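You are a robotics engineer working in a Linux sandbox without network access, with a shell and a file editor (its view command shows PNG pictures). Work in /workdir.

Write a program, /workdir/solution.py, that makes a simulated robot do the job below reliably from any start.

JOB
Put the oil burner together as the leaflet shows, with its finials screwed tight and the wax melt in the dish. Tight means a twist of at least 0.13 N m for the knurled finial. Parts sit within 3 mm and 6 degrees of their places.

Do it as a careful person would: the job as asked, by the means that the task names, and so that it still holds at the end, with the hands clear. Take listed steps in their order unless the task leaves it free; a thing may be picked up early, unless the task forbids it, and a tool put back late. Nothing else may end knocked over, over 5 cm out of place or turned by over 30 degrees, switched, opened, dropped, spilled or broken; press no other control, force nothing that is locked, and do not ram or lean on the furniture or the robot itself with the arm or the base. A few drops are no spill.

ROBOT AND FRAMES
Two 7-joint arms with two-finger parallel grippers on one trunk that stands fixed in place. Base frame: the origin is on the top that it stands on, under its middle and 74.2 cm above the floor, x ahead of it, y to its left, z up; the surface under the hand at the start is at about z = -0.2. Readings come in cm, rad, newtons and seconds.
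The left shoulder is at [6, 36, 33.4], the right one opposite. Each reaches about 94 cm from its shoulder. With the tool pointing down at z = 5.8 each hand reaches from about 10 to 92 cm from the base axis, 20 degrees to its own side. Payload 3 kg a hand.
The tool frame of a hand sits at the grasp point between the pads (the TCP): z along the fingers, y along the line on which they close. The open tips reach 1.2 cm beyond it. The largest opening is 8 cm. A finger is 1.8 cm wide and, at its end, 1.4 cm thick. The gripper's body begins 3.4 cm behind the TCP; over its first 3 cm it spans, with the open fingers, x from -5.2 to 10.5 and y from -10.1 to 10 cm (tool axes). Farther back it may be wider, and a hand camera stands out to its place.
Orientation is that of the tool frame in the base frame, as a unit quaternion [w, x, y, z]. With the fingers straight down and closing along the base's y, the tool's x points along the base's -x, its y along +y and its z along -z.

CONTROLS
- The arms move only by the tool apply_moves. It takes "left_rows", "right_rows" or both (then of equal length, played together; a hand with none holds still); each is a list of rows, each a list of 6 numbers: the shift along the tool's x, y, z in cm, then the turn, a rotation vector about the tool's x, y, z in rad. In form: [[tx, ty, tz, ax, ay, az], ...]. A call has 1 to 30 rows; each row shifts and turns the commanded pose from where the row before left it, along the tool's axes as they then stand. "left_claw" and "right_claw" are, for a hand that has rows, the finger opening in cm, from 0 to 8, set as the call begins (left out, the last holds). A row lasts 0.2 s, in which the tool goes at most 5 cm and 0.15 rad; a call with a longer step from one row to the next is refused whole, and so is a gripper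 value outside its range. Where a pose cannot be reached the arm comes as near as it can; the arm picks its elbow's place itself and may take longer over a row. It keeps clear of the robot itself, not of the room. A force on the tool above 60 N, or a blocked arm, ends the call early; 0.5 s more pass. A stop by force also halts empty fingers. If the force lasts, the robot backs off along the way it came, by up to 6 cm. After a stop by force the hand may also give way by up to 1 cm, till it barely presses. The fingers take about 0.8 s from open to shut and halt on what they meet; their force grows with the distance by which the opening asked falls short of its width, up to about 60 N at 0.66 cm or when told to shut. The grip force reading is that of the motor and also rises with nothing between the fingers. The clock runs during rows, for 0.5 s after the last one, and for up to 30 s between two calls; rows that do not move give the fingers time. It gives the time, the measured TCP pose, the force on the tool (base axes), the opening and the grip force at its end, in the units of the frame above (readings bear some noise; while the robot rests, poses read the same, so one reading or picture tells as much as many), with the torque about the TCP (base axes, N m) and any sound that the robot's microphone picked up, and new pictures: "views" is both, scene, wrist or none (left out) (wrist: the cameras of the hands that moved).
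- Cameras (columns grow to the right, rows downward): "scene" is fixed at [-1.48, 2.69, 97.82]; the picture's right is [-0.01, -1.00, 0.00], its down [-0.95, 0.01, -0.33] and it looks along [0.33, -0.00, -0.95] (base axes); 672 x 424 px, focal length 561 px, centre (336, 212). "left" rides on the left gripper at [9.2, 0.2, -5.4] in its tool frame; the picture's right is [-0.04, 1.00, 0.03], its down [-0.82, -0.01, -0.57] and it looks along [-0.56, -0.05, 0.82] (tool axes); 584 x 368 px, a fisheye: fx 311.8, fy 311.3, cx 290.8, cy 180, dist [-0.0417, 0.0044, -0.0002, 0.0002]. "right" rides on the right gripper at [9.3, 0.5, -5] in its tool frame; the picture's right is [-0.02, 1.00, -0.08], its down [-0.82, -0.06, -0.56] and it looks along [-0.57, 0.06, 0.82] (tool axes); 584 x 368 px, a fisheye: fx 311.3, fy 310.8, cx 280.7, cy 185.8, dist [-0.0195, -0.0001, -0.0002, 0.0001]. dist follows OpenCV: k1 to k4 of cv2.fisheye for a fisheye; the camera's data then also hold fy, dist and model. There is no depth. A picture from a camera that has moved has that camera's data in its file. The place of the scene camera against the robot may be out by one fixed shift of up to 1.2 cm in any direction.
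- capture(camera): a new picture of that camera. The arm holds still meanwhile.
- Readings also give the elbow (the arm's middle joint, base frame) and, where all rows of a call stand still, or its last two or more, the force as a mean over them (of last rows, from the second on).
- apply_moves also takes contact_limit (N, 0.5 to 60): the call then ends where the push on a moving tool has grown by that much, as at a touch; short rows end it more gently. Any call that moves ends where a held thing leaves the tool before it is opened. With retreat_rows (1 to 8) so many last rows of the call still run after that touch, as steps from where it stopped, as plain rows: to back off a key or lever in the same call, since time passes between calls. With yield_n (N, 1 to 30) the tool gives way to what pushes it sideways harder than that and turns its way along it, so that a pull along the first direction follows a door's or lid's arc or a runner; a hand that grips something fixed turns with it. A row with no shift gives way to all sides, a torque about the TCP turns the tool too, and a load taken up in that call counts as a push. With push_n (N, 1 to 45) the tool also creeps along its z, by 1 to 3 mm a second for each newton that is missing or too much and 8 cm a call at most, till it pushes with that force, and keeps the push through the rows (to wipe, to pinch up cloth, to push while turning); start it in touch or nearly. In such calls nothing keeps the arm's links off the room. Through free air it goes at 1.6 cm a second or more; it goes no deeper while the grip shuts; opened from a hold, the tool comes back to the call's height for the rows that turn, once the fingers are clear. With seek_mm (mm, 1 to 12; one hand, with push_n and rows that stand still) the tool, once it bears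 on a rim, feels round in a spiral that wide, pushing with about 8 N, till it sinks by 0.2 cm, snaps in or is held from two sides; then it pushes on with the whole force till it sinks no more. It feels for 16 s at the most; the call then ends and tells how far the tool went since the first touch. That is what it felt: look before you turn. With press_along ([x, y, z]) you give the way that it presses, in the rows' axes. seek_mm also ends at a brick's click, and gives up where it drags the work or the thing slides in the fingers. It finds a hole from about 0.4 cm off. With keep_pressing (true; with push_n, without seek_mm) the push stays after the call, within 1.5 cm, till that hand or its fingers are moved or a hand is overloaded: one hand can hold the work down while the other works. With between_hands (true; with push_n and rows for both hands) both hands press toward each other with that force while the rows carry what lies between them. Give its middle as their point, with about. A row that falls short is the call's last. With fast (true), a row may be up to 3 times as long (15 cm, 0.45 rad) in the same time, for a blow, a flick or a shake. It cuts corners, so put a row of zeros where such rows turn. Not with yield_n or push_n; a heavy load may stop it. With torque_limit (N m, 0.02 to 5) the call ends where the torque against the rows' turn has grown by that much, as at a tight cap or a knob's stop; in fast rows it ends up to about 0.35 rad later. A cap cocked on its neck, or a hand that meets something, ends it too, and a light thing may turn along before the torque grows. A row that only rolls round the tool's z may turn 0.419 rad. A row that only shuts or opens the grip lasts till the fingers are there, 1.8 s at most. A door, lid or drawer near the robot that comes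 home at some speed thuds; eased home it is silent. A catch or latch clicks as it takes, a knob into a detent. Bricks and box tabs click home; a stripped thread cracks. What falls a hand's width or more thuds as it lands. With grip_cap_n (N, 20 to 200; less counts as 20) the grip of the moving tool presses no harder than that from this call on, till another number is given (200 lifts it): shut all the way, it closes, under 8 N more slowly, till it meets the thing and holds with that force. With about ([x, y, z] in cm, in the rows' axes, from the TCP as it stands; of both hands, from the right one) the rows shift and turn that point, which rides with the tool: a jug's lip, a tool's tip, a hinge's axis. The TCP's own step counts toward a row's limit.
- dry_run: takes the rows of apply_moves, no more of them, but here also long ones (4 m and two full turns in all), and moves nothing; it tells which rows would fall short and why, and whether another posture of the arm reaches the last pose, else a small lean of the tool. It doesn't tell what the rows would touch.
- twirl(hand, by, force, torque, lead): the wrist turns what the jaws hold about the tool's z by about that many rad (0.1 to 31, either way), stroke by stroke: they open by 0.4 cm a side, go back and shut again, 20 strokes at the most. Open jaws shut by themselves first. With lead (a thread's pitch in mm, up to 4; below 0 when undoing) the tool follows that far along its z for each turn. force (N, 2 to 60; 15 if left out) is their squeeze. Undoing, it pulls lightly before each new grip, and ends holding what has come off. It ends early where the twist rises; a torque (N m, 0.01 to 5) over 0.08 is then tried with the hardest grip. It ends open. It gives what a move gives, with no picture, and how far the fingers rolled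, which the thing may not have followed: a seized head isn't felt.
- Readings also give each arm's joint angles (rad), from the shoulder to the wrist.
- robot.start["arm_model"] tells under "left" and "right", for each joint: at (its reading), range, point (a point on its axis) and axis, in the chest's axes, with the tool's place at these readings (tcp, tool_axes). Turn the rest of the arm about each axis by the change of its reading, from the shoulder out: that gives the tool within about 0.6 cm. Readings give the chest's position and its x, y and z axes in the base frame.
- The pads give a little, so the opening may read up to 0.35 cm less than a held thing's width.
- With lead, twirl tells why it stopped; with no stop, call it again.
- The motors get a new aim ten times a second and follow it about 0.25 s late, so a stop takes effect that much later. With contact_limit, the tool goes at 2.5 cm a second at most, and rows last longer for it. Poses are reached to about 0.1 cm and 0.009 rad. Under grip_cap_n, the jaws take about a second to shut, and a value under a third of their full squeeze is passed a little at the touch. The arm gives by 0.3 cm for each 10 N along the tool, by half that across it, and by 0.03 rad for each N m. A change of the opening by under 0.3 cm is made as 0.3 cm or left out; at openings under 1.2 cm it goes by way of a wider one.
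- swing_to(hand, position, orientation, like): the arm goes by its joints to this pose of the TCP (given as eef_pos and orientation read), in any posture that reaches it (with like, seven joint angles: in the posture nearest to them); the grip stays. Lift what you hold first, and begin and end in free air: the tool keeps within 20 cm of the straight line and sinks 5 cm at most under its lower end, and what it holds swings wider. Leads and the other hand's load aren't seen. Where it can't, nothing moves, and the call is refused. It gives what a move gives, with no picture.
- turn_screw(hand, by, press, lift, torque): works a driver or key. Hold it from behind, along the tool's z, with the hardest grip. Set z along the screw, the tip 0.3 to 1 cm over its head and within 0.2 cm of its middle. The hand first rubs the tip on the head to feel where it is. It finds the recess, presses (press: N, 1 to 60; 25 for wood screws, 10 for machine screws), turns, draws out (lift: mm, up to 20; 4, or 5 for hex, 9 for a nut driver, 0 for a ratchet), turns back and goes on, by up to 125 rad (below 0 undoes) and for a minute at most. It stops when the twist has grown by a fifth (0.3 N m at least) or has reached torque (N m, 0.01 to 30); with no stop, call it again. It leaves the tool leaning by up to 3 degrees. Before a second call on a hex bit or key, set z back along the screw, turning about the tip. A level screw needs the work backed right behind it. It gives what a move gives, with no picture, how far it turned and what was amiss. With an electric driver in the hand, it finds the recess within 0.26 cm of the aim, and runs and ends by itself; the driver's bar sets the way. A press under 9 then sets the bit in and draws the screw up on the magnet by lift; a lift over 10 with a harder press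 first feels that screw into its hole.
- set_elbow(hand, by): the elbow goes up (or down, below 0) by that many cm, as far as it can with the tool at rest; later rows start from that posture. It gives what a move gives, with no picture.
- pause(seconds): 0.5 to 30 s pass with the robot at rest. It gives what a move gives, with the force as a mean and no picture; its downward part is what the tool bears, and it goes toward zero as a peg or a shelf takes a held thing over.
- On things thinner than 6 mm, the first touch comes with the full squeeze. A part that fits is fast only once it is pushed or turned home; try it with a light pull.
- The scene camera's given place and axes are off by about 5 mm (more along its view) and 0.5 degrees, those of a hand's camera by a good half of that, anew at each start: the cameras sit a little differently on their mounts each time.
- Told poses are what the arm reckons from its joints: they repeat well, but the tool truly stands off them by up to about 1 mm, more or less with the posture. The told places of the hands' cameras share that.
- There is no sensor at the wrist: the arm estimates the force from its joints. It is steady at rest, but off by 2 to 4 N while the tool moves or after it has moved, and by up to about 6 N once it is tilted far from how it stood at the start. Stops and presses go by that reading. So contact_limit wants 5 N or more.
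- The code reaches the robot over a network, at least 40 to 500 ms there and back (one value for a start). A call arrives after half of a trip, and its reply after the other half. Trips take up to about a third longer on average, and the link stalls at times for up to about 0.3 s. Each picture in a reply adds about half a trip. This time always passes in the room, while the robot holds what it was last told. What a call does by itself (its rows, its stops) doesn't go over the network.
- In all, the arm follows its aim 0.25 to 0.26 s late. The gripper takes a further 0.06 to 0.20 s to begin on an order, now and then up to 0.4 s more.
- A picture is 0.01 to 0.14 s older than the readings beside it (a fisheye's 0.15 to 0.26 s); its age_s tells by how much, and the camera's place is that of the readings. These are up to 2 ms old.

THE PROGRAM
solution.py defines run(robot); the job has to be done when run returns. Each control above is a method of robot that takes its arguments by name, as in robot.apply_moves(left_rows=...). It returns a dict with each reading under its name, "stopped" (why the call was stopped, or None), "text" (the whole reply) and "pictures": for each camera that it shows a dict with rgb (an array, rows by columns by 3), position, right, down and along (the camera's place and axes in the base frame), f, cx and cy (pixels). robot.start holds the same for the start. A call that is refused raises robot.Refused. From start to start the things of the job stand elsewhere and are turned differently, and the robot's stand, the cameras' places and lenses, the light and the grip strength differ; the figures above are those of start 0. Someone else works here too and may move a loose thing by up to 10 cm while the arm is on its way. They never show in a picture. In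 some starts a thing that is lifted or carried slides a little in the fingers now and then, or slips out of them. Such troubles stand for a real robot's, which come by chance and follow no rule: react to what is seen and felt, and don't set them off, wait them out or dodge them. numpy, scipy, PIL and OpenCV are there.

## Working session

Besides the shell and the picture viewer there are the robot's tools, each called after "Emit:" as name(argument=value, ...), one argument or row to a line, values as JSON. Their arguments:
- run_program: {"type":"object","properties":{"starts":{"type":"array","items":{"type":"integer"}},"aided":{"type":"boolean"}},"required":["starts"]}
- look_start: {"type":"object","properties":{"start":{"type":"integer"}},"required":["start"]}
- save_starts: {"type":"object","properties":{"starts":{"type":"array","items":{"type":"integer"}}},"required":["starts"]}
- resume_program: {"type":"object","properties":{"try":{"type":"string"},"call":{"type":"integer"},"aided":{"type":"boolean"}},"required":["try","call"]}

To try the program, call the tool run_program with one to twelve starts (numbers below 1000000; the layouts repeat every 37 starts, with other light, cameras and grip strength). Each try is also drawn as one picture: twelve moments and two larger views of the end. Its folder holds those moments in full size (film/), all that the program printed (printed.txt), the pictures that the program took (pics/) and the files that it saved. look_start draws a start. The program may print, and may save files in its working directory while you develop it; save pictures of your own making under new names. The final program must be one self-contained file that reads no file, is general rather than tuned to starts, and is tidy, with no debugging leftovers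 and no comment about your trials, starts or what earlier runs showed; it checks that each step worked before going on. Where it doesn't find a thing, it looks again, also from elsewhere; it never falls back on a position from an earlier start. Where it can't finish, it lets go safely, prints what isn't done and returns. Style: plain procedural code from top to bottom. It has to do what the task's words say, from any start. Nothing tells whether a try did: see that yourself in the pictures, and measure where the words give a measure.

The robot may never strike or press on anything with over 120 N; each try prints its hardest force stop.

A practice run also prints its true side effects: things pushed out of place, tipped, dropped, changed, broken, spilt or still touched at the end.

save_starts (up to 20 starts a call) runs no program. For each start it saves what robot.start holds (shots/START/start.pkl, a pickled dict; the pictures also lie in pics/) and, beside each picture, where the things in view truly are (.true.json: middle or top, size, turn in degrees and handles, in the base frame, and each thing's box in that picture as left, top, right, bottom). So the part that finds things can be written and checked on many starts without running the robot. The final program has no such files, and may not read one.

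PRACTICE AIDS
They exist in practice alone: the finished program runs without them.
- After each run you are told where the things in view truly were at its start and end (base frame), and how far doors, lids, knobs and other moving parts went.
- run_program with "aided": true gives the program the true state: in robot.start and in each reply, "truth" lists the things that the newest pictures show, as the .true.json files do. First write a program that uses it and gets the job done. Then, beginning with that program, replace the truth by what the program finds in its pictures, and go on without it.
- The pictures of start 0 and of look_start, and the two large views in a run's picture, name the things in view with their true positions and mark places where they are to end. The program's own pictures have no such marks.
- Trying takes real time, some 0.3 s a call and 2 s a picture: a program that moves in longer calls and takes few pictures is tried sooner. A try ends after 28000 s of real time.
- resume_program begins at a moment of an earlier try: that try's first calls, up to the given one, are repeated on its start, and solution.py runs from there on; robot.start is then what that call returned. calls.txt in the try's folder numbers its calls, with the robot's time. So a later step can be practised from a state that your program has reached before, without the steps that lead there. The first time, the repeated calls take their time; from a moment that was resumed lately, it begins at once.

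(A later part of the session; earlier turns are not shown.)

```bash
cd /workdir && cat src/j_task*
```

```text
# ---------------------------------------------------------------- getting to know the table

def clear_the_stage(job):
    """Lift both hands over everything, and park the left one out of the way."""
    for hand in ("left", "right"):
        p, R = pose(job, hand)
        play(job, rows_between(p, R, np.r_[p[:2], max(p[2], 38)], R), hand)
    follow(job, path_through(job, [(np.array(LEFT_PARK), down(30))], "left"), "left")


def survey(job):
    """Pictures of the whole table, each time from other places than the time before."""
    views = []
    for x, y, yaw in SURVEYS[job.surveys % len(SURVEYS)]:
        stop = np.array([x, y, 34.0]), down(yaw, 25)
        if job.room is None:
            follow(job, path_through(job, [stop]))
        else:
            travel(job, *stop)
        if job.now["right_finger_gap"] < 7.5:
            set_gap(job, 8)
        views.append(look(job))
    job.surveys += 1
    return views


def find_base(job):
    """Find the base, measure it and the camera's mount from close by, and take stock of the parts."""
    views = []
    while job.base is None:
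        if job.surveys >= len(SURVEYS):
            raise Setback("the work board is not to be seen")
        views += survey(job)
        job.white = median_tint(views, grid(np.arange(7, 14), np.arange(-20, 21), 0))
        job.base = find_board(views, job.white)
    cloth = to_world(job.base, grid(np.arange(-7, 14), np.r_[-27:-9, 9:27], -PLATE_THICK))
    job.green = median_tint(views, cloth) - job.white
    job.eye = views[0].told_eye
    for stops in ([], [(0, 25), (60, -15), (120, 20), (180, 0), (-40, -5)]):
        for yaw, pitch in stops:
            travel(job, *plan_look(job, job.base.p + 3 * Z, line_of_sight(yaw, 32 - pitch), 20))
            views.append(look(job))
        job.base, job.mount = calibrate([aimed(view, np.zeros(6)) for view in views], job.base)
        views = [masked(aimed(view, job.mount)) for view in views]
        take_stock(job, views)
    if edge_share(views, job.base) < 0.5:
        raise Setback("the burner's base is not to be made out")


def is_new(job, part, but=None):
    """Whether this sighting is good, and of something other than the parts that are known."""
    points = to_world(part, np.outer([0.2, 0.5, 0.8], part.height * Z))
    return part.rating > SURE and all(outside_by(other, points).min() > 0.2
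                                      for other in job.loose + job.fitted if other is not but)


def take_stock(job, views):
    """Find the loose parts, and map what else stands on the table."""
    job.leaflet = find_leaflet(job, [view for view in views if view.eye[2] > 35])
    cells, filled = find_clutter(job, views)
    tall = cells[filled & (cells[..., 2] > 12)]
    job.loose = []
    for name in sorted(KINDS, key=lambda name: (name == "shield", -KINDS[name].radius)):
        tinted = [coloured(job, view, name) for view in views]
        for fallen in (False, True):
            for part in search(job, tinted, name, *TABLE_AREA, fallen) if missing(job, name) else []:
                middle = middle_of(part)
                on_clutter = name == "shield" and part.rating < 0.55 and (flat(tall - middle) < 2).any()
                if missing(job, name) and not on_clutter:
                    part = refine(job, tinted, part.rest, True)
                    job.loose += [part] if is_new(job, part) else []
    if job.base.bare:
        job.holders = holder_balls(job)
    job.room = np.vstack([robot_balls(job), leaflet_balls(job.leaflet), clutter_balls(cells, filled, job.loose),
                          job.holders])


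def missing(job, name):
    return KINDS[name].count - sum(part.name == name for part in job.loose + job.fitted)


def holder_balls(job):
    """The rails under the ring and the pegs by the columns."""
    found = [np.zeros((0, 4))]
    for part in job.loose:
        if part.name == "ring":
            found.append(balls(part.p + grid(np.linspace(-4.5, 4.5, 19), [-3, 3], -0.4) @ job.base.R.T, 0.3))
        if part.name == "column":
            found.append(balls(part.p + 1.5 * around(8), 0.5))
    return np.vstack(found)


def check_base(job, views):
    """Follow the base if the board has slid; gives whether it is to be seen about where it was."""
    span = np.linspace(-0.6, 0.6, 3)
    for shifts in (np.zeros((1, 3)), grid(span, span, 0).reshape(-1, 3)):
        fits = [fit_edges(views, changed(job.base, p=job.base.p + shift), [0.1, 0.1, 0, 0, 0, 0.01, 0], (7, 4, 2, 2))[0]
                for shift in shifts]
        base = max(fits, key=lambda fit: edge_share(views, fit))
        if edge_share(views, base) > 0.5:
            job.fitted = [changed(part, p=to_world(base, to_local(job.base, part.p))) for part in job.fitted]
            job.base = base
            return True
    return False


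# ---------------------------------------------------------------- picking up

def sight(job, view, part):
    """The part as this view shows it, where it was or else nearby; None if it is gone."""
    still, _ = fit_edges([view], snap_to_colour([view], part, 0.45), [0.2, 0.2, 0, 0, 0, 0.1, 0], (5, 3, 2))
    still = rated([view], still)
    if still.rating > 0.55:
        return still
    middle = middle_of(part)
    for fallen in (False, True):
        for found in search(job, [view], part.name, middle - 12, middle + 12, fallen):
            if found.rating > still.rating + 0.1 and is_new(job, found, but=part):
                return found
    return still if is_new(job, still, but=part) else None


def close_in(job, part):
    """Look at the part from two sides, ending right over it; gives the grasp that fits what is seen last."""
    views, like = [], None
    for _ in range(7):
        grasp = plan_grasp(job, part, like)
        if grasp is not None and len(views) > 1 and miss(job, *grasp.poses[-1]) < 1:
            return grasp
        if grasp is not None and views:
            travel(job, *grasp.poses[-1])
            like = grasp.poses[-1][1]
        else:
            yaw = yaw_of(pose(job)[1] if grasp is None else grasp.poses[0][1])
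            side = 60 if yaw_of(pose(job)[1]) >= yaw else -60
            travel(job, *plan_look(job, middle_of(part), line_of_sight(yaw + side, 35)))
        if abs(job.now["right_finger_gap"] - opening_for(part)) > 0.3:
            set_gap(job, opening_for(part))
        view = coloured(job, look(job), part.name)
        seen = sight(job, view, part)
        if seen is None:
            job.loose = [other for other in job.loose if other is not part]
            raise Setback(f"the {part.name} is no longer where it was")
        shift = (middle_of(seen) - middle_of(part)) * [1, 1, 0]
        views = (views if flat(shift) < 0.5 else []) + [view]
        rest = changed(seen.rest, p=seen.rest.p + (middle_of(seen) - middle_of(seen.rest)) * [1, 1, 0])
        vars(part).update(vars(refine(job, views, rest, True)))
    raise Setback(f"there is no grasp of the {part.name}")


def pick_up(job, part, grasp):
    p, R = grasp.poses[0]
    settle(job, p - (part.height - part.hold + 1) * R[:, 2], R, 0.5, contact_limit=8)
    settle(job, p, R, 0.25, contact_limit=8)
    held = in_hand(part, *pose(job))
    set_gap(job, 0)
    if not holds(job, part):
        raise Setback(f"the fingers missed the {part.name}")
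    job.loose = [other for other in job.loose if other is not part]
    job.held = changed(held, p=held.p - to_world(held, held.hold * Z) * Y)
    if slide(job, p + 1.5 * Z, R, 0.5, contact_limit=15) or slide(job, p + 1.5 * Z - 5 * R[:, 2], R):
        raise Setback(f"the {part.name} does not come free")


def easiest(job, name):
    """The loose part of this kind with the best grasp."""
    parts = [part for part in job.loose if part.name == name]
    if len(parts) > 1:
        parts.sort(key=lambda part: getattr(plan_grasp(job, part), "cost", np.inf))
    return parts[0]


# ---------------------------------------------------------------- putting down

def check_grip(job):
    """See how the part sits in the fingers by now, and where the base stands behind it."""
    view, held = coloured(job, look(job), job.held.name), job.held
    own = changed(view, eye=(view.eye - view.p) @ view.R, axes=view.axes @ view.R)
    spread = [0.2, 0.03, 0.2, 0, 0.1, 0.1 * (held.name == "ring"), 0]
    touch = to_world(held, held.hold * Z)
    fits = []
    for aside, slid, swung in grid((0, -0.4, 0.4), (0, -0.4, 0.4, 0.8, 1.2), (0, -0.2, 0.2)).reshape(-1, 3):
        guess = changed(held, p=touch + spin(Y, swung) @ (held.p - touch) + [aside, 0, slid], R=spin(Y, swung) @ held.R)
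        fit, _ = fit_edges([own], guess, spread, (8, 5, 3, 2))
        fits.append(changed(fit, edges=edge_share([own], fit) - 0.1 * np.linalg.norm(fit.p - held.p)))
        if fits[0].edges > 0.6:
            break
    fit = max(fits, key=lambda fit: fit.edges)
    has_slid = np.linalg.norm(fit.p - held.p) > 0.12 and fit.edges > edge_share([own], held) + 0.08
    if fit.edges > 0.3 and (has_slid or held.name in ("ring", "column")):
        job.held = fit
    behind = view.clear.copy()
    cv2.fillConvexPoly(behind, cv2.convexHull(trace(own, job.held)[1].astype(np.int32)), 0)
    return changed(view, clear=behind)


def lower(job, height, mouth):
    """Lower the tool by feel to this height, slowly at the height mouth; gives by how much it stays above."""
    for goal, stride in ((max(mouth - 0.6, height + 0.6), 0.12), (height + 0.6, 0.35), (height - 0.5, 0.12)):
        p, R = pose(job)
        if p[2] > goal + 0.3 and slide(job, np.r_[p[:2], goal], R, stride, contact_limit=6):
            break
    return pose(job)[0][2] - height


def let_go(job, back):
    """Open the fingers and draw the hand back by this shift; gives the part where it was left."""
    p, R = pose(job)
    held, job.held = job.held, None
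    set_gap(job, 2 * held.radius * held.scale + 0.6)
    slide(job, p + 2 * unit(back), R, 0.7)
    slide(job, p + back, R)
    return changed(held, p=p + R @ held.p, R=R @ held.R)


def set_aside(job):
    """Stand the held part upright on a free spot of the board, where it can be taken again."""
    tips_at = np.degrees(np.arctan2(2 * job.held.radius, job.held.height))
    leans = [lean for lean in range(-20, 21, 10) if abs(lean) < 0.55 * tips_at]
    release = plan_release(job, free_spots(job, job.held), leans)
    travel(job, *release.poses[1])
    check_grip(job)
    p, R = plan_release(job, [release.seat], leans, like=release.poses[0][1]).poses[0]
    slide(job, p + Z, R, 0.5, contact_limit=8)
    lower(job, p[2], p[2])
    part = let_go(job, -HOVER * R[:, 2])
    part = make_part(part.name, release.seat.p, part.R if tilt(part.R) < 1 else np.eye(3), part.scale)
    job.loose.append(changed(part, rest=part))


def seat_of(job, step):
    """The step's part as it stands when it is home."""
    name, rod, _, home = step
    place = np.zeros(3) if rod is None else ROD_CIRCLE * around(3)[rod]
    return changed(make_part(name, to_world(job.base, place + home * Z), job.base.R, job.base.scale), cost=0.0)


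def put_home(job, step):
    """Bring the held part over its seat, lower it by feel and let go of it."""
    name, _, meets, home = step
    scale = job.base.scale
    over = (ROD_HEIGHT + (3 if name in ("dish", "melt") else 1.8) - home) * scale
    mouth = (meets - home) * scale
    short = THREAD * (name == "finial")

    def release_pose(like):
        return plan_release(job, [seat_of(job, step)], like=like).poses[0]

    p, R = release_pose(None)
    travel(job, p + over * Z, R)
    for _ in range(3):
        check_base(job, [check_grip(job)])
        p, R = release_pose(R)
        if pose(job)[0][2] > p[2] + mouth + 4:
            settle(job, p + over * Z, R)
            settle(job, p + (mouth + 1) * Z, R, 0.5, contact_limit=8)
            check_grip(job)
            p, R = release_pose(R)
        settle(job, p + (mouth + 0.35) * Z, R, 0.4, contact_limit=8)
        above = lower(job, p[2] + short, p[2] + mouth)
        if above > 0.25:
            play(job, [np.zeros(6)] * 2, push_n=8, seek_mm=3, press_along=(-R[2]).tolist())
            above = lower(job, p[2] + short, p[2] + mouth)
        if abs(above) < 0.25:
            let_go(job, max(over, HOVER) * Z)
            return
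        slide(job, np.r_[pose(job)[0][:2], p[2] + mouth + 1.2], R, 0.7)
    raise Setback(f"the {name} does not go home")


def see_seat(job, step):
    """The step's part as it is seen at or about its seat, or None; it says whether it is seated."""
    views = []
    for again in range(3):
        seat = seat_of(job, step)
        view = look(job)
        if again or np.linalg.norm(pixels(view, middle_of(seat)) - view.centre) > 100 or view.eye[2] > 32:
            yaw = yaw_of(pose(job)[1])
            sight_line = line_of_sight(yaw + (60 if yaw < 100 else -120), 25)
            travel(job, *plan_look(job, middle_of(seat), sight_line))
            view = look(job)
        views.append(coloured(job, view, seat.name))
        check_base(job, views)
        seat = seat_of(job, step)
        fit = rated(views, fit_edges(views, seat, [0.15] * 3 + [0.04] * 3 + [0], (5, 3, 2, 2))[0])
        if fit.edges > 0.4 and np.linalg.norm(middle_of(fit) - middle_of(seat)) < 0.25 and tilt(fit.R) < 5:
            return changed(fit, seated=True)
    guesses = [snap_to_colour(views, changed(seat, p=seat.p + up * Z), 1.5) for up in (0, 0.5, 1.0)]
    fit = max((refine(job, views, guess, True) for guess in guesses), key=lambda fit: fit.rating)
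    return changed(fit, seated=False) if fit.rating > SURE else None


def roll_to(job, angle, **options):
    """Roll the wrist to this joint angle, following the thread; gives the angle that it went."""
    before = job.now["right_joint angles"][6]
    count = int(abs(angle - before) / 0.4) + 1
    play(job, [np.array([0, 0, LEAD / (2 * np.pi), 0, 0, 1]) * (angle - before) / count] * count, **options)
    return job.now["right_joint angles"][6] - before


def screw_down(job, step):
    """Run the finial down its rod in long strokes of the wrist, then tighten it."""
    width = 2 * KINDS["finial"].radius * job.base.scale
    first, last = job.arms["right"].range[6] + [0.35, -0.35]
    p, R = seat_of(job, step).p + (PAD_TIP + 0.4) * Z, down(yaw_of(pose(job)[1]))
    travel(job, p + 3 * Z, R)
    set_gap(job, width + 0.9)
    settle(job, p, R, 0.4, contact_limit=8)
    turned = 0.0
    for _ in range(12):
        roll_to(job, first)
        settle(job, p, down(yaw_of(pose(job)[1])))
        set_gap(job, 0)
        if abs(job.now["right_finger_gap"] - width) > 0.4:
            raise Setback("the finial is not on its rod")
        stroke = roll_to(job, last, torque_limit=0.12)
        while job.now["stopped"] and stroke > 1.0 and job.now["right_joint angles"][6] < last - 1:
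            turned += stroke
            stroke = roll_to(job, last, torque_limit=0.12)
        turned += stroke
        snug = job.now["stopped"] and stroke < 1.0
        set_gap(job, width + 0.9)
        if snug or turned > 1.15 * 2 * np.pi * THREAD / LEAD:
            break
    for _ in range(8):
        roll_to(job, first + 1.5)
        settle(job, p, down(yaw_of(pose(job)[1])))
        set_gap(job, width + 0.9, force=200)
        reply = noted(job, job.robot.twirl(hand="right", by=2, force=15, torque=TIGHT, lead=10 * LEAD))
        if "rose to the torque" in reply["text"]:
            slide(job, p + HOVER * Z, pose(job)[1], 1.5)
            return
    raise Setback("the finial does not come tight")


# ---------------------------------------------------------------- the job

def back_out(job):
    """After a setback: draw the hand up, and set down what it still holds."""
    p, R = pose(job)
    if job.held is None and job.now["right_finger_force"] > 5:
        set_gap(job, job.now["right_finger_gap"] + 0.9)
    reach = 2 if job.held is None else job.held.p[2] + 1.5
    if flat(p - job.base.p) < 9:
        slide(job, np.r_[p[:2], max(p[2], job.base.p[2] + ROD_HEIGHT + 1.5 + reach)], R, 0.5, contact_limit=20)
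    elif p[2] < floor_height(job, p) + 8:
        slide(job, p - 5 * R[:, 2], R, 0.5, contact_limit=20)
    if job.held is not None:
        set_aside(job)


def try_step(job, step):
    """One go at a step; gives whether its part is home."""
    name = step[0]
    if not job.carried:
        if not any(part.name == name for part in job.loose):
            take_stock(job, survey(job))
            return False
        part = job.next if job.next is not None else easiest(job, name)
        job.next = None
        grasp = close_in(job, part)
        pick_up(job, part, grasp)
        if not grasp.direct:
            set_aside(job)
            job.next = job.loose[-1]
            return False
        job.carried = True
        put_home(job, step)
        if name == "finial":
            screw_down(job, step)
    part = see_seat(job, step) if missing(job, name) else None
    job.carried = False
    if part is None:
        return False
    (job.fitted if part.seated else job.loose).append(part)
    job.next = None if part.seated else part
    return part.seated


def do_step(job, step):
    set_back = False
    for _ in range(10):
        try:
            if set_back:
                back_out(job)
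            set_back = False
            if try_step(job, step):
                return
        except (Setback, job.robot.Refused) as trouble:
            print(f"{step[0]}: {trouble}")
            set_back = True
    raise Setback(f"the {step[0]} could not be fitted")


def leave(job):
    """End with empty fingers, well over the work."""
    try:
        back_out(job)
    except (Setback, job.robot.Refused) as trouble:
        print(trouble)
    if job.held is not None:
        lower(job, floor_height(job, pose(job)[0]), 0)
        let_go(job, HOVER * Z)
    slide(job, *raised(job, *pose(job), 28))


def run(robot):
    job = Record(robot=robot, now=dict(robot.start), arms={hand: load_arm(robot.start, hand) for hand in ("left", "right")},
                 mount=np.zeros(6), surveys=0, base=None, room=None, loose=[], fitted=[], held=None,
                 next=None, carried=False)
    try:
        clear_the_stage(job)
        find_base(job)
        for step in STEPS:
            do_step(job, step)
            job.base.bare = False
    except (Setback, robot.Refused) as trouble:
        print(f"Stopped: {trouble}. Not done: " + ", ".join(step[0] for step in STEPS[len(job.fitted):]))
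    if job.room is not None:
        leave(job)
```

```bash
cd /workdir && cat dev/build.sh dev/hooks.py dev/ed.py dev/lg.sh dev/rj.py dev/t12.py dev/t10.py dev/t11.py
```

```text
#!/bin/bash
cd /workdir; if [ "$1" = final ]; then cat src/[a-z]_*.py > solution.py; else cat src/[a-z]_*.py dev/hooks.py > solution.py; fi
python3 -c "import ast;ast.parse(open('solution.py').read())"; wc -l solution.py


# ---- DEV HOOKS
import pickle, time, traceback
np.set_printoptions(precision=2, suppress=True, linewidth=200)
_LOG, _TXT, _J = [], [], [None]
_NAMES = {'cup': 'candle cup', 'tea light': 'tea light', 'shield': 'wind shield', 'ring': 'dish ring', 'column': 'wooden column', 'dish': 'ceramic dish', 'melt': 'wax melt', 'finial': 'finial'}
def _say(*a):
    _TXT.append(f"{_J[0].now['clock']:.0f} " + ' '.join(f'{x:.2f}' if isinstance(x, (float, np.floating)) else str(x) for x in a))
def _err(part):
    T = [t for t in _J[0].now.get('truth') or [] if _NAMES[part.name] in t['name']]
    m = middle_of(part); s = f"{part.name}{m} t{tilt(part.R):.0f} c{getattr(part,'colour',0):.2f} e{getattr(part,'edges',0):.2f}"
    if not T: return s
    t = min(T, key=lambda t: np.linalg.norm(m - t['centre'])); return s + f" err{m - t['centre']} T{t['tilt']}"
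def _wrap(name, after):
    f = globals()[name]
    def g(job, *a, **k):
        _J[0] = job; before = dict(vars(job))
        try: r = f(job, *a, **k)
        except Setback as e:
            if not getattr(e, 'said', 0): _say('SETBACK', name, e); e.said = 1
            raise
        after(job, r, before, *a, **k); return r
    globals()[name] = g
def _plain(x): return {k: v for k, v in vars(x).items() if k not in ('outline', 'rest')} if x is not None else None
def _look(job, v, b):
    c = dict(job.now['pictures']['right']); c['rgb'] = cv2.imencode('.png', c['rgb'])[1]
    c.update(p=v.p, R=v.R, gap=v.gap, truth=job.now.get('truth'), mount=job.mount, base=_plain(job.base), held=_plain(job.held), clock=job.now['clock'],
             room=job.room, white=getattr(job, 'white', None), green=getattr(job, 'green', None), q=job.now['right_joint angles'], ql=job.now['left_joint angles'],
             tag=[f.name for f in traceback.extract_stack() if f.name not in ('g', '_look')][-1], loose=[_plain(p) for p in job.loose], fitted=[_plain(p) for p in job.fitted])
    _LOG.append(c)
def _world(job, h):
    p, R = pose(job); return changed(h, p=p + R @ h.p, R=R @ h.R)
def _play(job, r, b, rows, hand='right', **k):
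    t = job.now['text']
    if r or 'out of reach' in t or 'heard' in t or 'seek_mm' in k:
        _say('  stop', pose(job)[0], job.now['right_wrist_force'], list(k), [l[:110] for l in t.split('\n') if not l.startswith(('left_', 'right_', 'chest', 'clock', 'right joints', 'left joints', 'stops so', 'stopped in'))])
_wrap('look', _look); _wrap('play', _play)
_wrap('take_stock', lambda job, r, b, v: _say('stock #%d' % len(_LOG), job.base.p, job.base.scale, job.mount, *['\n     ' + _err(p) for p in job.loose]))
_wrap('sight', lambda job, r, b, v, p: _say('  sight #%d' % (len(_LOG) - 1), r and _err(r)))
_wrap('close_in', lambda job, r, b, p: _say('GRASP', _err(p), 'direct', r.direct, 'room', r.room, 'tilt', tilt(-r.poses[0][1]), 'cost', r.cost))
_wrap('pick_up', lambda job, r, b, p, g: _say('  held', job.now['right_finger_gap'], _err(_world(job, job.held))))
_wrap('check_grip', lambda job, r, b: _say('  grip #%d' % (len(_LOG) - 1), job.held.p - b['held'].p, np.degrees(turn_of(job.held.R @ b['held'].R.T)), _err(_world(job, job.held))))
_wrap('check_base', lambda job, r, b, v: _say('  base', r, job.base.p - b['base'].p, edge_share(v, job.base)))
_wrap('lower', lambda job, r, b, *a: _say('  lower', r))
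_wrap('see_seat', lambda job, r, b, s, *a: _say('SEAT #%d' % (len(_LOG) - 1), r and (r.seated, r.p - seat_of(job, s).p, _err(r))))
_wrap('set_aside', lambda job, r, b: _say('ASIDE', _err(job.loose[-1])))
_wrap('screw_down', lambda job, r, b, s: _say('SCREWED'))
_wrap('travel', lambda job, r, b, p, R: None)
_wrap('try_step', lambda job, r, b, s: None)
_TR = []
class _Proxy:
    def __init__(self, r): self._r = r
    def __getattr__(self, n):
        f = getattr(self._r, n)
        if n in ('start', 'Refused'): return f
        def g(**k):
            r = f(**k); rows = np.array(k.get('right_rows') or [[0] * 6])
            who = [x.name for x in traceback.extract_stack() if x.name not in ('g', 'play', 'slide')][-2:]
            if 'right_eef_pos' in r:
                _TR.append(f"{len(_TR) + 1} {r['clock']:.1f} {'/'.join(who)} {n if n != 'apply_moves' else ''} {len(rows)}{rows.sum(0)} { {a: b for a, b in k.items() if 'rows' not in a} } p{np.array(r['right_eef_pos'])} q{np.array(r['right_joint angles'])} F{np.array(r['right_wrist_force'])} M{np.array(r['right_moment'])} g{r['right_finger_gap']} "
                    + str([l[:160] for l in r['text'].split('\n') if not l.startswith(('left_', 'right_', 'chest', 'clock', 'right joints', 'left joints', 'stops so', 'stopped in'))]) + (' STOP ' + str(r['stopped'])[:70] if r['stopped'] else ''))
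            return r
        return g
_run = run
def run(robot):
    try: _run(_Proxy(robot))
    except Exception: print(traceback.format_exc()[-700:])
    finally:
        pickle.dump(_LOG, open('log.pkl', 'wb')); open('trace.txt', 'w').write('\n'.join(_TR) + '\n'); open('log.txt', 'w').write('\n'.join(_TXT) + '\n')
        print('fitted', len(_J[0].fitted), 'clock', _J[0].now['clock'], 'cpu', round(time.process_time()))
def rep(f,a,b,n=1):
    p='/workdir/src/'+f; s=open(p).read(); assert s.count(a)>=1,(f,a); assert n!=1 or s.count(a)==1,('many',f,a); open(p,'w').write(s.replace(a,b))
def fn(f,name,new):
    import re
    p='/workdir/src/'+f; s=open(p).read(); a=s.index('def '+name+'('); m=re.search(r'\n\n\n(?=\S)',s[a:]); b=a+m.start() if m else len(s.rstrip('\n'))
    s=s[:a]+new.strip('\n')+s[b:] if new.strip() else s[:a].rstrip('\n')+s[b:]
    open(p,'w').write(s)
#!/bin/bash
cat /workdir/runs/$1/${2:-log}.txt | sed 's/array//g; s/np.float64//g; s/\([ \[-]\)0\./\1./g; s/  */ /g; s/\[ /[/g; s/ \]/]/g'
# rebuild a job from a run's log
from prep import *
import sys,os
st=pickle.load(open('/workdir/shots/0/start.pkl','rb'))
arms={h:load_arm(st,h) for h in('left','right')}
def part_of(d):
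    p=Record(**d,outline=ring_outline if d['name']=='ring' else round_outline); return changed(p,rest=p)
def views_of(run):
    L=pickle.load(open(f'/workdir/runs/{run}/log.pkl','rb')); V=[]
    for c in L:
        c['rgb']=cv2.imdecode(c['rgb'],1); V.append(changed(masked(aimed(make_view(c,c['p'],c['R'],c['gap']),L[-1]['mount'])),rgb=c['rgb'],tag=c['tag'],c=c))
    return V
def job_at(V,i,room=True):
    c=V[i].c; x,y,z,w=Rotation.from_matrix(c['R']).as_quat()
    job=Record(base=Record(**c['base'],outline=base_outline),white=c['white'],green=c['green'],mount=c['mount'],arms=arms,eye=V[0].told_eye,fitted=[],held=c['held'] and part_of(c['held']),
      now={'right_joint angles':c['q'],'left_joint angles':c['ql'],'right_eef_pos':c['p'],'right_orientation':[w,x,y,z],'right_finger_gap':c['gap']})
    if c.get('room') is not None: job.room=c['room']
    elif room: b=job.base.bare; job.base.bare=True; take_stock(job,V[:11]); job.base.bare=b
    job.loose=[part_of(d) for d in c['loose']]; job.fitted=[part_of(d) for d in c['fitted']]
    return job
def explain(job,p,R):
    here, gap = pose(job), job.now["right_finger_gap"]
    near = obstacles(job, (here[0] + p) / 2, flat(here[0] - p) / 2 + 35)
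    print('from',here[0],np.array(job.now['right_joint angles']),'to',p,posture(arms['right'],p,R),clearance(job, near, *here, gap, job.held), clearance(job, near, p, R, gap, job.held))
    for height in (0, 16, 21, 27, 35, 42):
        stops = [raised(job, *end, height) for end in (here, (p, R)) if end[0][2] < height - 1]
        path = path_through(job, stops + [(p, R)])
        if path is None: print(height,None); continue
        c=[clearance(job, near, *step[1:], gap, job.held) for step in path]; i=np.argmin(c)
        print(height,round(c[i],2),i,len(c),path[i][1],round(arm_clearance(job, near, [step[0] for step in path]),2))
# planner on true layouts
from t11 import *
from truth import things
def truejob(s):
    Ts=things(s); K={}
    for t in Ts: K.setdefault(kind(t['name']),[]).append(t)
    l=K['leaflet'][0]; z0=l['foot_top_z'][0]; b=([t for t in Ts if 'board' in t['name']]+[None])[0]
    if b is not None: R=spin(Z,np.radians((b['yaw']+45)%90-45)); P=np.r_[b['centre'][:2],z0+2.35]-R@[BOARD_AHEAD,0,0]
    else:
        c=np.array(min(K['column'],key=lambda t:t['centre'][1])['centre']); R=spin(Z,np.radians((l['yaw']+45)%90-45)); P=np.r_[c[:2],z0+2.35]-R@[-3.8,13,0]
    base=Record(p=P,R=R,scale=1.,bare=True)
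    if s in CAL: base=getjob(s).base
    job=Record(base=base,arms=arms,now={k:v for k,v in st.items() if k!='pictures'},fitted=[],held=None,eye=np.array([9.3,.5,-5]),loose=[])
    job.now['left_joint angles']=posture(arms['left'],np.array(LEFT_PARK),down(30))
    l=K['leaflet'][0]; Rl=spin(Z,np.radians((l['yaw']+45)%90-45))
    job.leaflet=Record(p=np.r_[l['centre'][:2],z0]-9.65*Rl[:,0],R=Rl@spin(Y,LEAFLET_LEAN),scale=1.)
    for k in KINDS:
        for t in K.get(k,[]):
            p=on_floor(job,np.array(t['centre'],float))
            if k=='ring': job.loose.append(make_part(k,p+Z,spin(Z,np.random.rand()*6),1.))
            else: job.loose.append(make_part(k,p,np.eye(3),1.))
    ground=on_floor(job,grid(np.arange(9,70,1.5),np.arange(-66,62,1.5),0)); cells=ground+np.arange(0,30,1.5)[:,None]*Z; filled=np.zeros(cells.shape[:3],bool)
    for k,ts in K.items():
        for o in ts:
            if k in KINDS or k in('base','leaflet') or o is b or 'size' not in o: continue
            filled|=(np.abs((cells-o['centre'])@spin(Z,np.radians(o.get('yaw') or 0)))<np.array(o['size'])/2+[0,0,8]).all(-1)
    filled|=cells[...,1]<-56
    job.cf=cells,filled; job.holders=holder_balls(job)
    job.room=np.vstack([robot_balls(job),leaflet_balls(job.leaflet),clutter_balls(cells,filled,job.loose),job.holders])
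    return job
if __name__=='__main__':
  for s in map(int,sys.argv[1:]):
    try: job=truejob(s)
    except Exception as e: print(s,'skip',e); continue
    o=f'{s} n{len(job.loose)}:'
    for step in STEPS:
        if not any(p.name==step[0] for p in job.loose): continue
        p=easiest(job,step[0]); g=plan_grasp(job,p)
        if g is None: print(s,'NONE',p.name,p.p); why(job,p)
        job.loose=[q for q in job.loose if q is not p]
        if g is not None:
            h=job.held=in_hand(p,*g.poses[0])
            if not g.direct or g.room<.5: o+=f' | {p.name}{p.p[:2].round()} r{g.room:.1f} p{np.degrees(np.arctan2(h.R[0,2],-h.R[2,2])):.0f}'
            try:
                if not g.direct:
                    r=plan_release(job,free_spots(job,h),(-20,-10,0,10,20)); q=make_part(p.name,r.seat.p,np.eye(3),1.); g=plan_grasp(job,q); o+=f'->{q.p[:2].round()}'+('' if g and g.direct else ' BAD')
                    job.held=in_hand(q,*g.poses[0])
                r=plan_release(job,[seat_of(job,step)])
                if r.room<.3: o+=f' [rel {p.name} {r.room:.2f}]'
            except Setback as e: o+=f' !!{e}'
        job.held=None; job.fitted.append(seat_of(job,step))
    print(o,flush=True)
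# cache jobs after take_stock
from t5 import *
import os
st=pickle.load(open('../shots/0/start.pkl','rb'))
arms={h:load_arm(st,h) for h in('left','right')}
def getjob(s,fresh=False):
    f=f'/tmp/job{s}.pkl'
    if os.path.exists(f) and not fresh: return pickle.load(open(f,'rb'))
    V,base,white,T=prep(s); job=mkjob(V,base,white); S=[v for v in V if v.tag in('survey','base')]
    job.arms=arms; job.now={k:v for k,v in st.items() if k!='pictures'}; job.now['left_joint angles']=posture(arms['left'],np.array(LEFT_PARK),down(30)); job.fitted=[]; job.eye=S[0].told_eye; job.held=None
    take_stock(job,S); job.T=T; job.cf=find_clutter(job,S)
    pickle.dump(job,open(f,'wb')); return job
if __name__=='__main__':
    for s in map(int,sys.argv[1:]): getjob(s,True)
from t10 import *
def why(job,part):
    groups=dict(robot=robot_balls(job),leaf=leaflet_balls(job.leaflet),clut=clutter_balls(*job.cf,job.loose),hold=job.holders,parts=np.vstack([part_balls(p) for p in job.loose if p is not part]),floor=np.zeros((0,4)))
    rows=[]
    for yaw in range(0,360,60 if part.name=='ring' else 10):
        for pitch in ([0] if part.name=='ring' else range(-80,101,10) if tilt(part.R)>45 else range(-30,51,10)):
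            g=grasp_pose(job,part,yaw,pitch)
            if g is None or tilt(-g[1])>55: continue
            p,R=g; qs=[posture(job.arms['right'],p-b*R[:,2],R) for b in (0,HOVER)]
            if any(q is None for q in qs): continue
            c={k:min(clearance(job,b,p-back*R[:,2],R,opening_for(part)) for back in (0,2,4,HOVER)) for k,b in groups.items()}
            c.update({'arm'+k:arm_clearance(job,b,qs) for k,b in groups.items() if k in('robot','leaf','clut')})
            rows.append((min(c.values()),yaw,pitch,{k:round(float(v),1) for k,v in c.items() if v<1.5}))
    print('    n',len(rows))
    for r in sorted(rows,key=lambda r:-r[0])[:4]: print('    ',r[1:])
if __name__=='__main__':
  for s in map(int,sys.argv[1:]):
    job=getjob(s)
    for p in job.loose:
        if plan_grasp(job,p) is None:
            print(s,p.name,p.p,tilt(p.R)); why(job,p)
```

```bash
cd /workdir && dev/lg.sh 015_start13 | cut -c1-220 | head -120
```

```text
30 stock #6 [32.19 4.98 1.19] 1.04 [.03 -.02 -.05 -. -. -.] 
 ring[41.8 23.99 .99] t0 c0.85 e0.83 err[-.8 .19 -.31] T0 
 dish[22.99 -32.69 -.2] t0 c0.95 e0.66 err[.09 .31 -.5] T0 
 cup[8.19 -4.1 -.38] t0 c0.78 e0.72 err[.19 .3 -.48] T0 
 tea light[25.05 -15.92 .46] t0 c0.82 e0.80 err[.15 .28 -.44] T0 
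 melt[44.02 .91 .55] t0 c0.96 e0.78 err[.22 .31 -.45] T0 
 finial[39.38 -29.61 -.15] t0 c0.95 e0.75 err[.18 .19 -.45] T0 
 finial[14.2 -19.43 -.15] t0 c0.94 e0.69 err[.2 .27 -.45] T0 
 finial[39.76 -19.17 .74] t0 c0.94 e0.56 err[.16 .13 -.46] T0 
 column[32.11 31.26 3.39] t0 c0.86 e0.70 err[.21 .26 -.41] T0 
 column[29.04 25.42 3.39] t0 c0.75 e0.67 err[.24 .32 -.41] T0 
 column[29.74 18.82 3.39] t0 c0.66 e0.67 err[.24 .32 -.41] T0 
 shield[42.91 -15.03 2.39] t0 c0.46 e0.50 err[.21 .17 -.41] T0
67 stock #11 [31.98 4.66 1.58] 1.04 [.38 -.4 -.31 -. -. -.01] 
 ring[41.6 23.76 1.31] t0 c0.88 e0.77 err[-1. -.04 .01] T0 
 dish[22.75 -33.02 .19] t0 c0.93 e0.66 err[-.15 -.02 -.11] T0 
 cup[7.99 -4.43 .02] t0 c0.83 e0.73 err[-.01 -.03 -.08] T0 
 tea light[24.82 -16.34 .85] t0 c0.50 e0.71 err[-.08 -.14 -.05] T0 
 melt[43.8 .58 .94] t0 c0.95 e0.82 err[-. -.02 -.06] T0 
 finial[39.18 -29.93 .24] t0 c0.95 e0.76 err[-.02 -.13 -.06] T0 
 finial[13.89 -19.93 .24] t0 c0.95 e0.63 err[-.11 -.23 -.06] T0 
 finial[39.6 -19.58 1.13] t0 c0.82 e0.49 err[-. -.28 -.07] T0 
 column[31.88 30.96 3.77] t0 c0.81 e0.76 err[-.02 -.04 -.03] T0 
 column[29.52 18.54 3.77] t0 c0.68 e0.76 err[.02 .04 -.03] T0 
 column[28.78 25.09 3.77] t0 c0.72 e0.69 err[-.02 -.01 -.03] T0 
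 shield[42.69 -15.35 2.78] t0 c0.61 e0.49 err[-.01 -.15 -.02] T0
86 sight #11 cup[8.6 2.1 .02] t0 c0.69 e0.71 err[-. .2 -.08] T0
89 sight #12 cup[8.57 1.91 .02] t0 c0.83 e0.80 err[-.03 .01 -.08] T0
89 GRASP cup[8.59 1.91 .02] t0 c0.86 e0.79 err[-.01 .01 -.08] T0 direct False room .81 tilt 50.00 cost 7.90
101 held 4.31 cup[12.19 3.18 4.72] t0 c0.86 e0.79 err[-.01 -.02 -.08] T0
106 grip #13 [. . .] [. . .] cup[28.33 -6.86 4.85] t0 c0.86 e0.79 err[.03 -.06 -.15] T0
113 stop [28.68 -7.09 2.24] [.5, -.9, 1.0] ['contact_limit'] []
113 lower -.02
118 ASIDE cup[28.35 -6.91 .9] t0 c0.00 e0.00 err[-.05 -.01 -.1] T0
127 sight #14 cup[28.4 -6.94 .9] t0 c0.88 e0.81 err[. -.04 -.1] T0
130 sight #15 cup[28.38 -6.93 .9] t0 c0.88 e0.79 err[-.02 -.03 -.1] T0
130 GRASP cup[28.39 -6.93 .9] t0 c0.93 e0.79 err[-.01 -.03 -.1] T0 direct True room 1.35 tilt 10.21 cost .48
151 held 4.31 cup[29.21 -7.31 7.29] t1 c0.93 e0.79 err[.01 -.01 -.11] T0
154 grip #16 [. . .] [. . .] cup[32. 4.64 13.22] t0 c0.93 e0.79 err[-. -.06 -.08] T0
154 base True [-.02 .01 .] .86
168 grip #17 [. . .] [. . .] cup[31.97 4.67 4.05] t0 c0.93 e0.79 err[-.03 -.03 -.15] T0
179 stop [31.99 4.73 3.77] [-.4, .2, -.2] ['contact_limit'] []
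179 lower .02
185 base True [-.01 .02 .] .80
185 SEAT #18 (True, ([. , .02, -.01]), 'cup[31.94 4.72 2.46] t0 c0.67 e0.57 err[-.06 .02 -.14] T0')
191 sight #19 tea light[24.69 -16.21 .85] t0 c0.48 e0.60 err[-.21 -.01 -.05] T0
195 sight #20 tea light[24.71 -16.34 .85] t0 c0.46 e0.73 err[-.19 -.14 -.05] T0
195 GRASP tea light[24.75 -16.26 .85] t0 c0.48 e0.61 err[-.15 -.06 -.05] T0 direct True room 1.50 tilt 10.00 cost .38
213 held 3.47 tea light[25.25 -15.64 7.29] t0 c0.48 e0.61 err[-.05 -.14 -.11] T0
218 grip #21 [. . .] [. . .] tea light[31.89 4.75 13.25] t0 c0.48 e0.61 err[-.11 -.05 -.15] T0
218 base True [-. -.01 .] .98
234 grip #22 [.11 . -.24] [-. -.09 -.] tea light[32.17 4.65 5.38] t0 c0.48 e0.45 err[.07 -.05 .08] T0
242 stop [31.93 4.71 4.95] [-.9, .4, -.7] ['contact_limit'] []
242 lower .18
248 base True [.01 -. .] .98
248 SEAT #23 (True, ([-.01, .03, .01]), 'tea light[31.95 4.71 3.57] t0 c0.50 e0.72 err[-.05 .01 -.03] T0')
253 sight #24 shield[42.69 -15.21 2.78] t0 c0.52 e0.59 err[-.01 -.01 -.02] T0
256 sight #25 shield[42.63 -15.28 2.78] t0 c0.59 e0.55 err[-.07 -.08 -.02] T0
256 GRASP shield[42.69 -15.22 2.78] t0 c0.55 e0.56 err[-.01 -.02 -.02] T0 direct True room 1.50 tilt 10.00 cost .21
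276 held 5.21 shield[43.39 -14.62 9.22] t0 c0.55 e0.56 err[-.01 -.02 -.08] T0
280 grip #26 [. . .] [. . .] shield[31.87 4.66 15.1] t0 c0.55 e0.56 err[.07 -.04 -.1] T0
280 base True [-.01 . .] .98
292 grip #27 [. . .] [. . .] shield[31.92 4.69 8.19] t0 c0.55 e0.56 err[.02 -.01 -.01] T0
306 stop [32. 4.68 6.56] [.0, .4, -1.4] ['contact_limit'] []
306 lower .02
313 base True [-.01 -.01 .] .98
313 SEAT #28 (True, ([-.04, .03, .02]), 'shield[31.93 4.7 4.37] t1 c-.02 e0.49 err[-.07 -. -.03] T0')
319 sight #29 column[29.53 18.53 3.77] t0 c0.67 e0.82 err[.03 .03 -.03] T0
322 sight #30 column[29.26 18.81 3.77] t0 c0.66 e0.60 err[-.24 .31 -.03] T0
322 GRASP column[29.53 18.53 3.77] t0 c0.64 e0.84 err[.03 .03 -.03] T0 direct True room 1.50 tilt .00 cost .02
334 held 1.48 column[29.55 18.44 10.27] t0 c0.64 e0.84 err[.05 -.06 -.13] T0
337 grip #31 [-.06 -.01 .01] [. 1. .] column[36.4 4.21 16.19] t1 c0.64 e0.85 err[-.1 .01 -.11] T1
337 base True [.01 .01 .] .97
351 stop [36.78 4.02 12.1] [1.6, 2.0, -.6] ['contact_limit'] []
351 lower 3.90
363 stop [36.57 4.05 8.17] [1.3, .6, -1.3] ['push_n', 'seek_mm', 'press_along'] ['the right tool went since the first touch: [-.19, -.04, -.03]']
365 stop [36.57 4.06 8.17] [.3, -.2, -1.5] ['contact_limit'] []
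365 lower -.03
371 base True [-.07 -.07 .] .97
371 SEAT #32 (True, ([-.09, -.01, .01]), 'column[36.5 4.05 5.34] t1 c0.49 e0.66 err[. -.05 -.06] T0')
377 sight #33 column[28.72 25.01 3.77] t0 c0.55 e0.75 err[.02 .01 -.03] T0
380 sight #34 column[28.71 24.98 3.77] t0 c0.64 e0.80 err[.01 -.02 -.03] T0
380 GRASP column[28.72 24.96 3.77] t0 c0.60 e0.79 err[.02 -.04 -.03] T0 direct True room 1.50 tilt .00 cost .01
401 held 1.60 column[28.72 24.89 10.29] t0 c0.60 e0.79 err[.02 -.11 -.21] T0
404 grip #35 [-.2 -. -.07] [-. .61 .] column[29.94 9.17 16.13] t0 c0.60 e0.86 err[-.06 .07 -.07] T1
404 base True [.02 -.01 .] .93
418 stop [30.11 8.73 11.23] [.4, 1.0, -3.3] ['contact_limit'] []
418 lower 3.03
437 stop [30.14 8.37 8.08] [-1.1, .2, -.1] ['push_n', 'seek_mm', 'press_along'] ['the right tool went since the first touch: [.07, -.37, -.09]']
438 stop [30.14 8.37 8.08] [-1.3, .9, -.7] ['contact_limit'] []
438 lower -.12
445 base True [.08 -.01 .] .51
445 SEAT #36 (True, ([-.09, -.08, -.02]), 'column[29.95 8.84 5.31] t1 c0.44 e0.59 err[-.25 .34 -.09] T0')
450 sight #37 column[31.81 30.32 3.77] t0 c0.66 e0.83 err[.01 -.08 -.03] T0
453 sight #38 column[31.78 30.31 3.77] t0 c0.69 e0.82 err[-.02 -.09 -.03] T0
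453 GRASP column[31.79 30.3 3.77] t0 c0.69 e0.82 err[-.01 -.1 -.03] T0 direct True room 1.50 tilt .00 cost .02
472 held 1.55 column[31.76 30.34 10.24] t0 c0.69 e0.82 err[-.04 -.06 -.06] T0
476 grip #39 [-.12 -. .06] [-. 1.13 .] column[29.41 .9 16.12] t1 c0.69 e0.84 err[.11 .1 -.08] T0
476 base True [-.04 -.51 .] .74
490 stop [28.91 .09 12.72] [-.6, 1.1, -3.0] ['contact_limit'] []
490 lower 4.45
498 stop [28.97 .2 8.4] [-.2, .8, -2.2] ['push_n', 'seek_mm', 'press_along'] ['the right tool went since the first touch: [.01, .03, -.02]']
500 stop [28.96 .21 8.39] [-.6, .5, -1.7] ['contact_limit'] []
500 lower .12
506 base True [-.06 .02 .] .73
506 SEAT #40 (True, ([-. , .06, -.01]), 'column[29.05 .31 5.32] t1 c0.38 e0.64 err[-.05 -.09 -.08] T0')
512 sight #41 ring[41.43 23.15 1.31] t0 c0.69 e0.81 err[-.97 -.05 .01] T0
517 sight #42 ring[41.42 23.16 1.25] t0 c0.81 e0.76 err[-.98 -.04 -.05] T0
521 sight #43 ring[41.37 23.15 1.25] t0 c0.81 e0.78 err[-1.03 -.05 -.05] T0
527 sight #44 ring[41.39 23.11 1.28] t0 c0.73 e0.75 err[-1.01 -.09 -.02] T0
541 sight #45 ring[41.44 23.14 1.3] t0 c0.81 e0.80 err[-.96 -.06 -.] T0
546 sight #46 ring[41.46 23.15 1.29] t0 c0.69 e0.77 err[-.94 -.05 -.01] T0
550 sight #47 ring[41.43 23.14 1.3] t0 c0.81 e0.77 err[-.97 -.06 .] T0
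550 SETBACK close_in there is no grasp of the ring
555 sight #48 ring[41.43 23.18 1.3] t0 c0.81 e0.78 err[-.97 -.02 .] T0
560 sight #49 ring[41.34 23.13 1.21] t0 c0.54 e0.77 err[-1.06 -.07 -.09] T0
566 sight #50 ring[41.39 23.14 1.29] t0 c0.76 e0.75 err[-1.01 -.06 -.01] T0
580 sight #51 ring[41.41 23.14 1.3] t0 c0.81 e0.79 err[-.99 -.06 -.] T0
585 sight #52 ring[41.47 23.15 1.29] t0 c0.65 e0.78 err[-.93 -.05 -.01] T0
589 sight #53 ring[41.41 23.17 1.29] t0 c0.81 e0.77 err[-.99 -.03 -.01] T0
```

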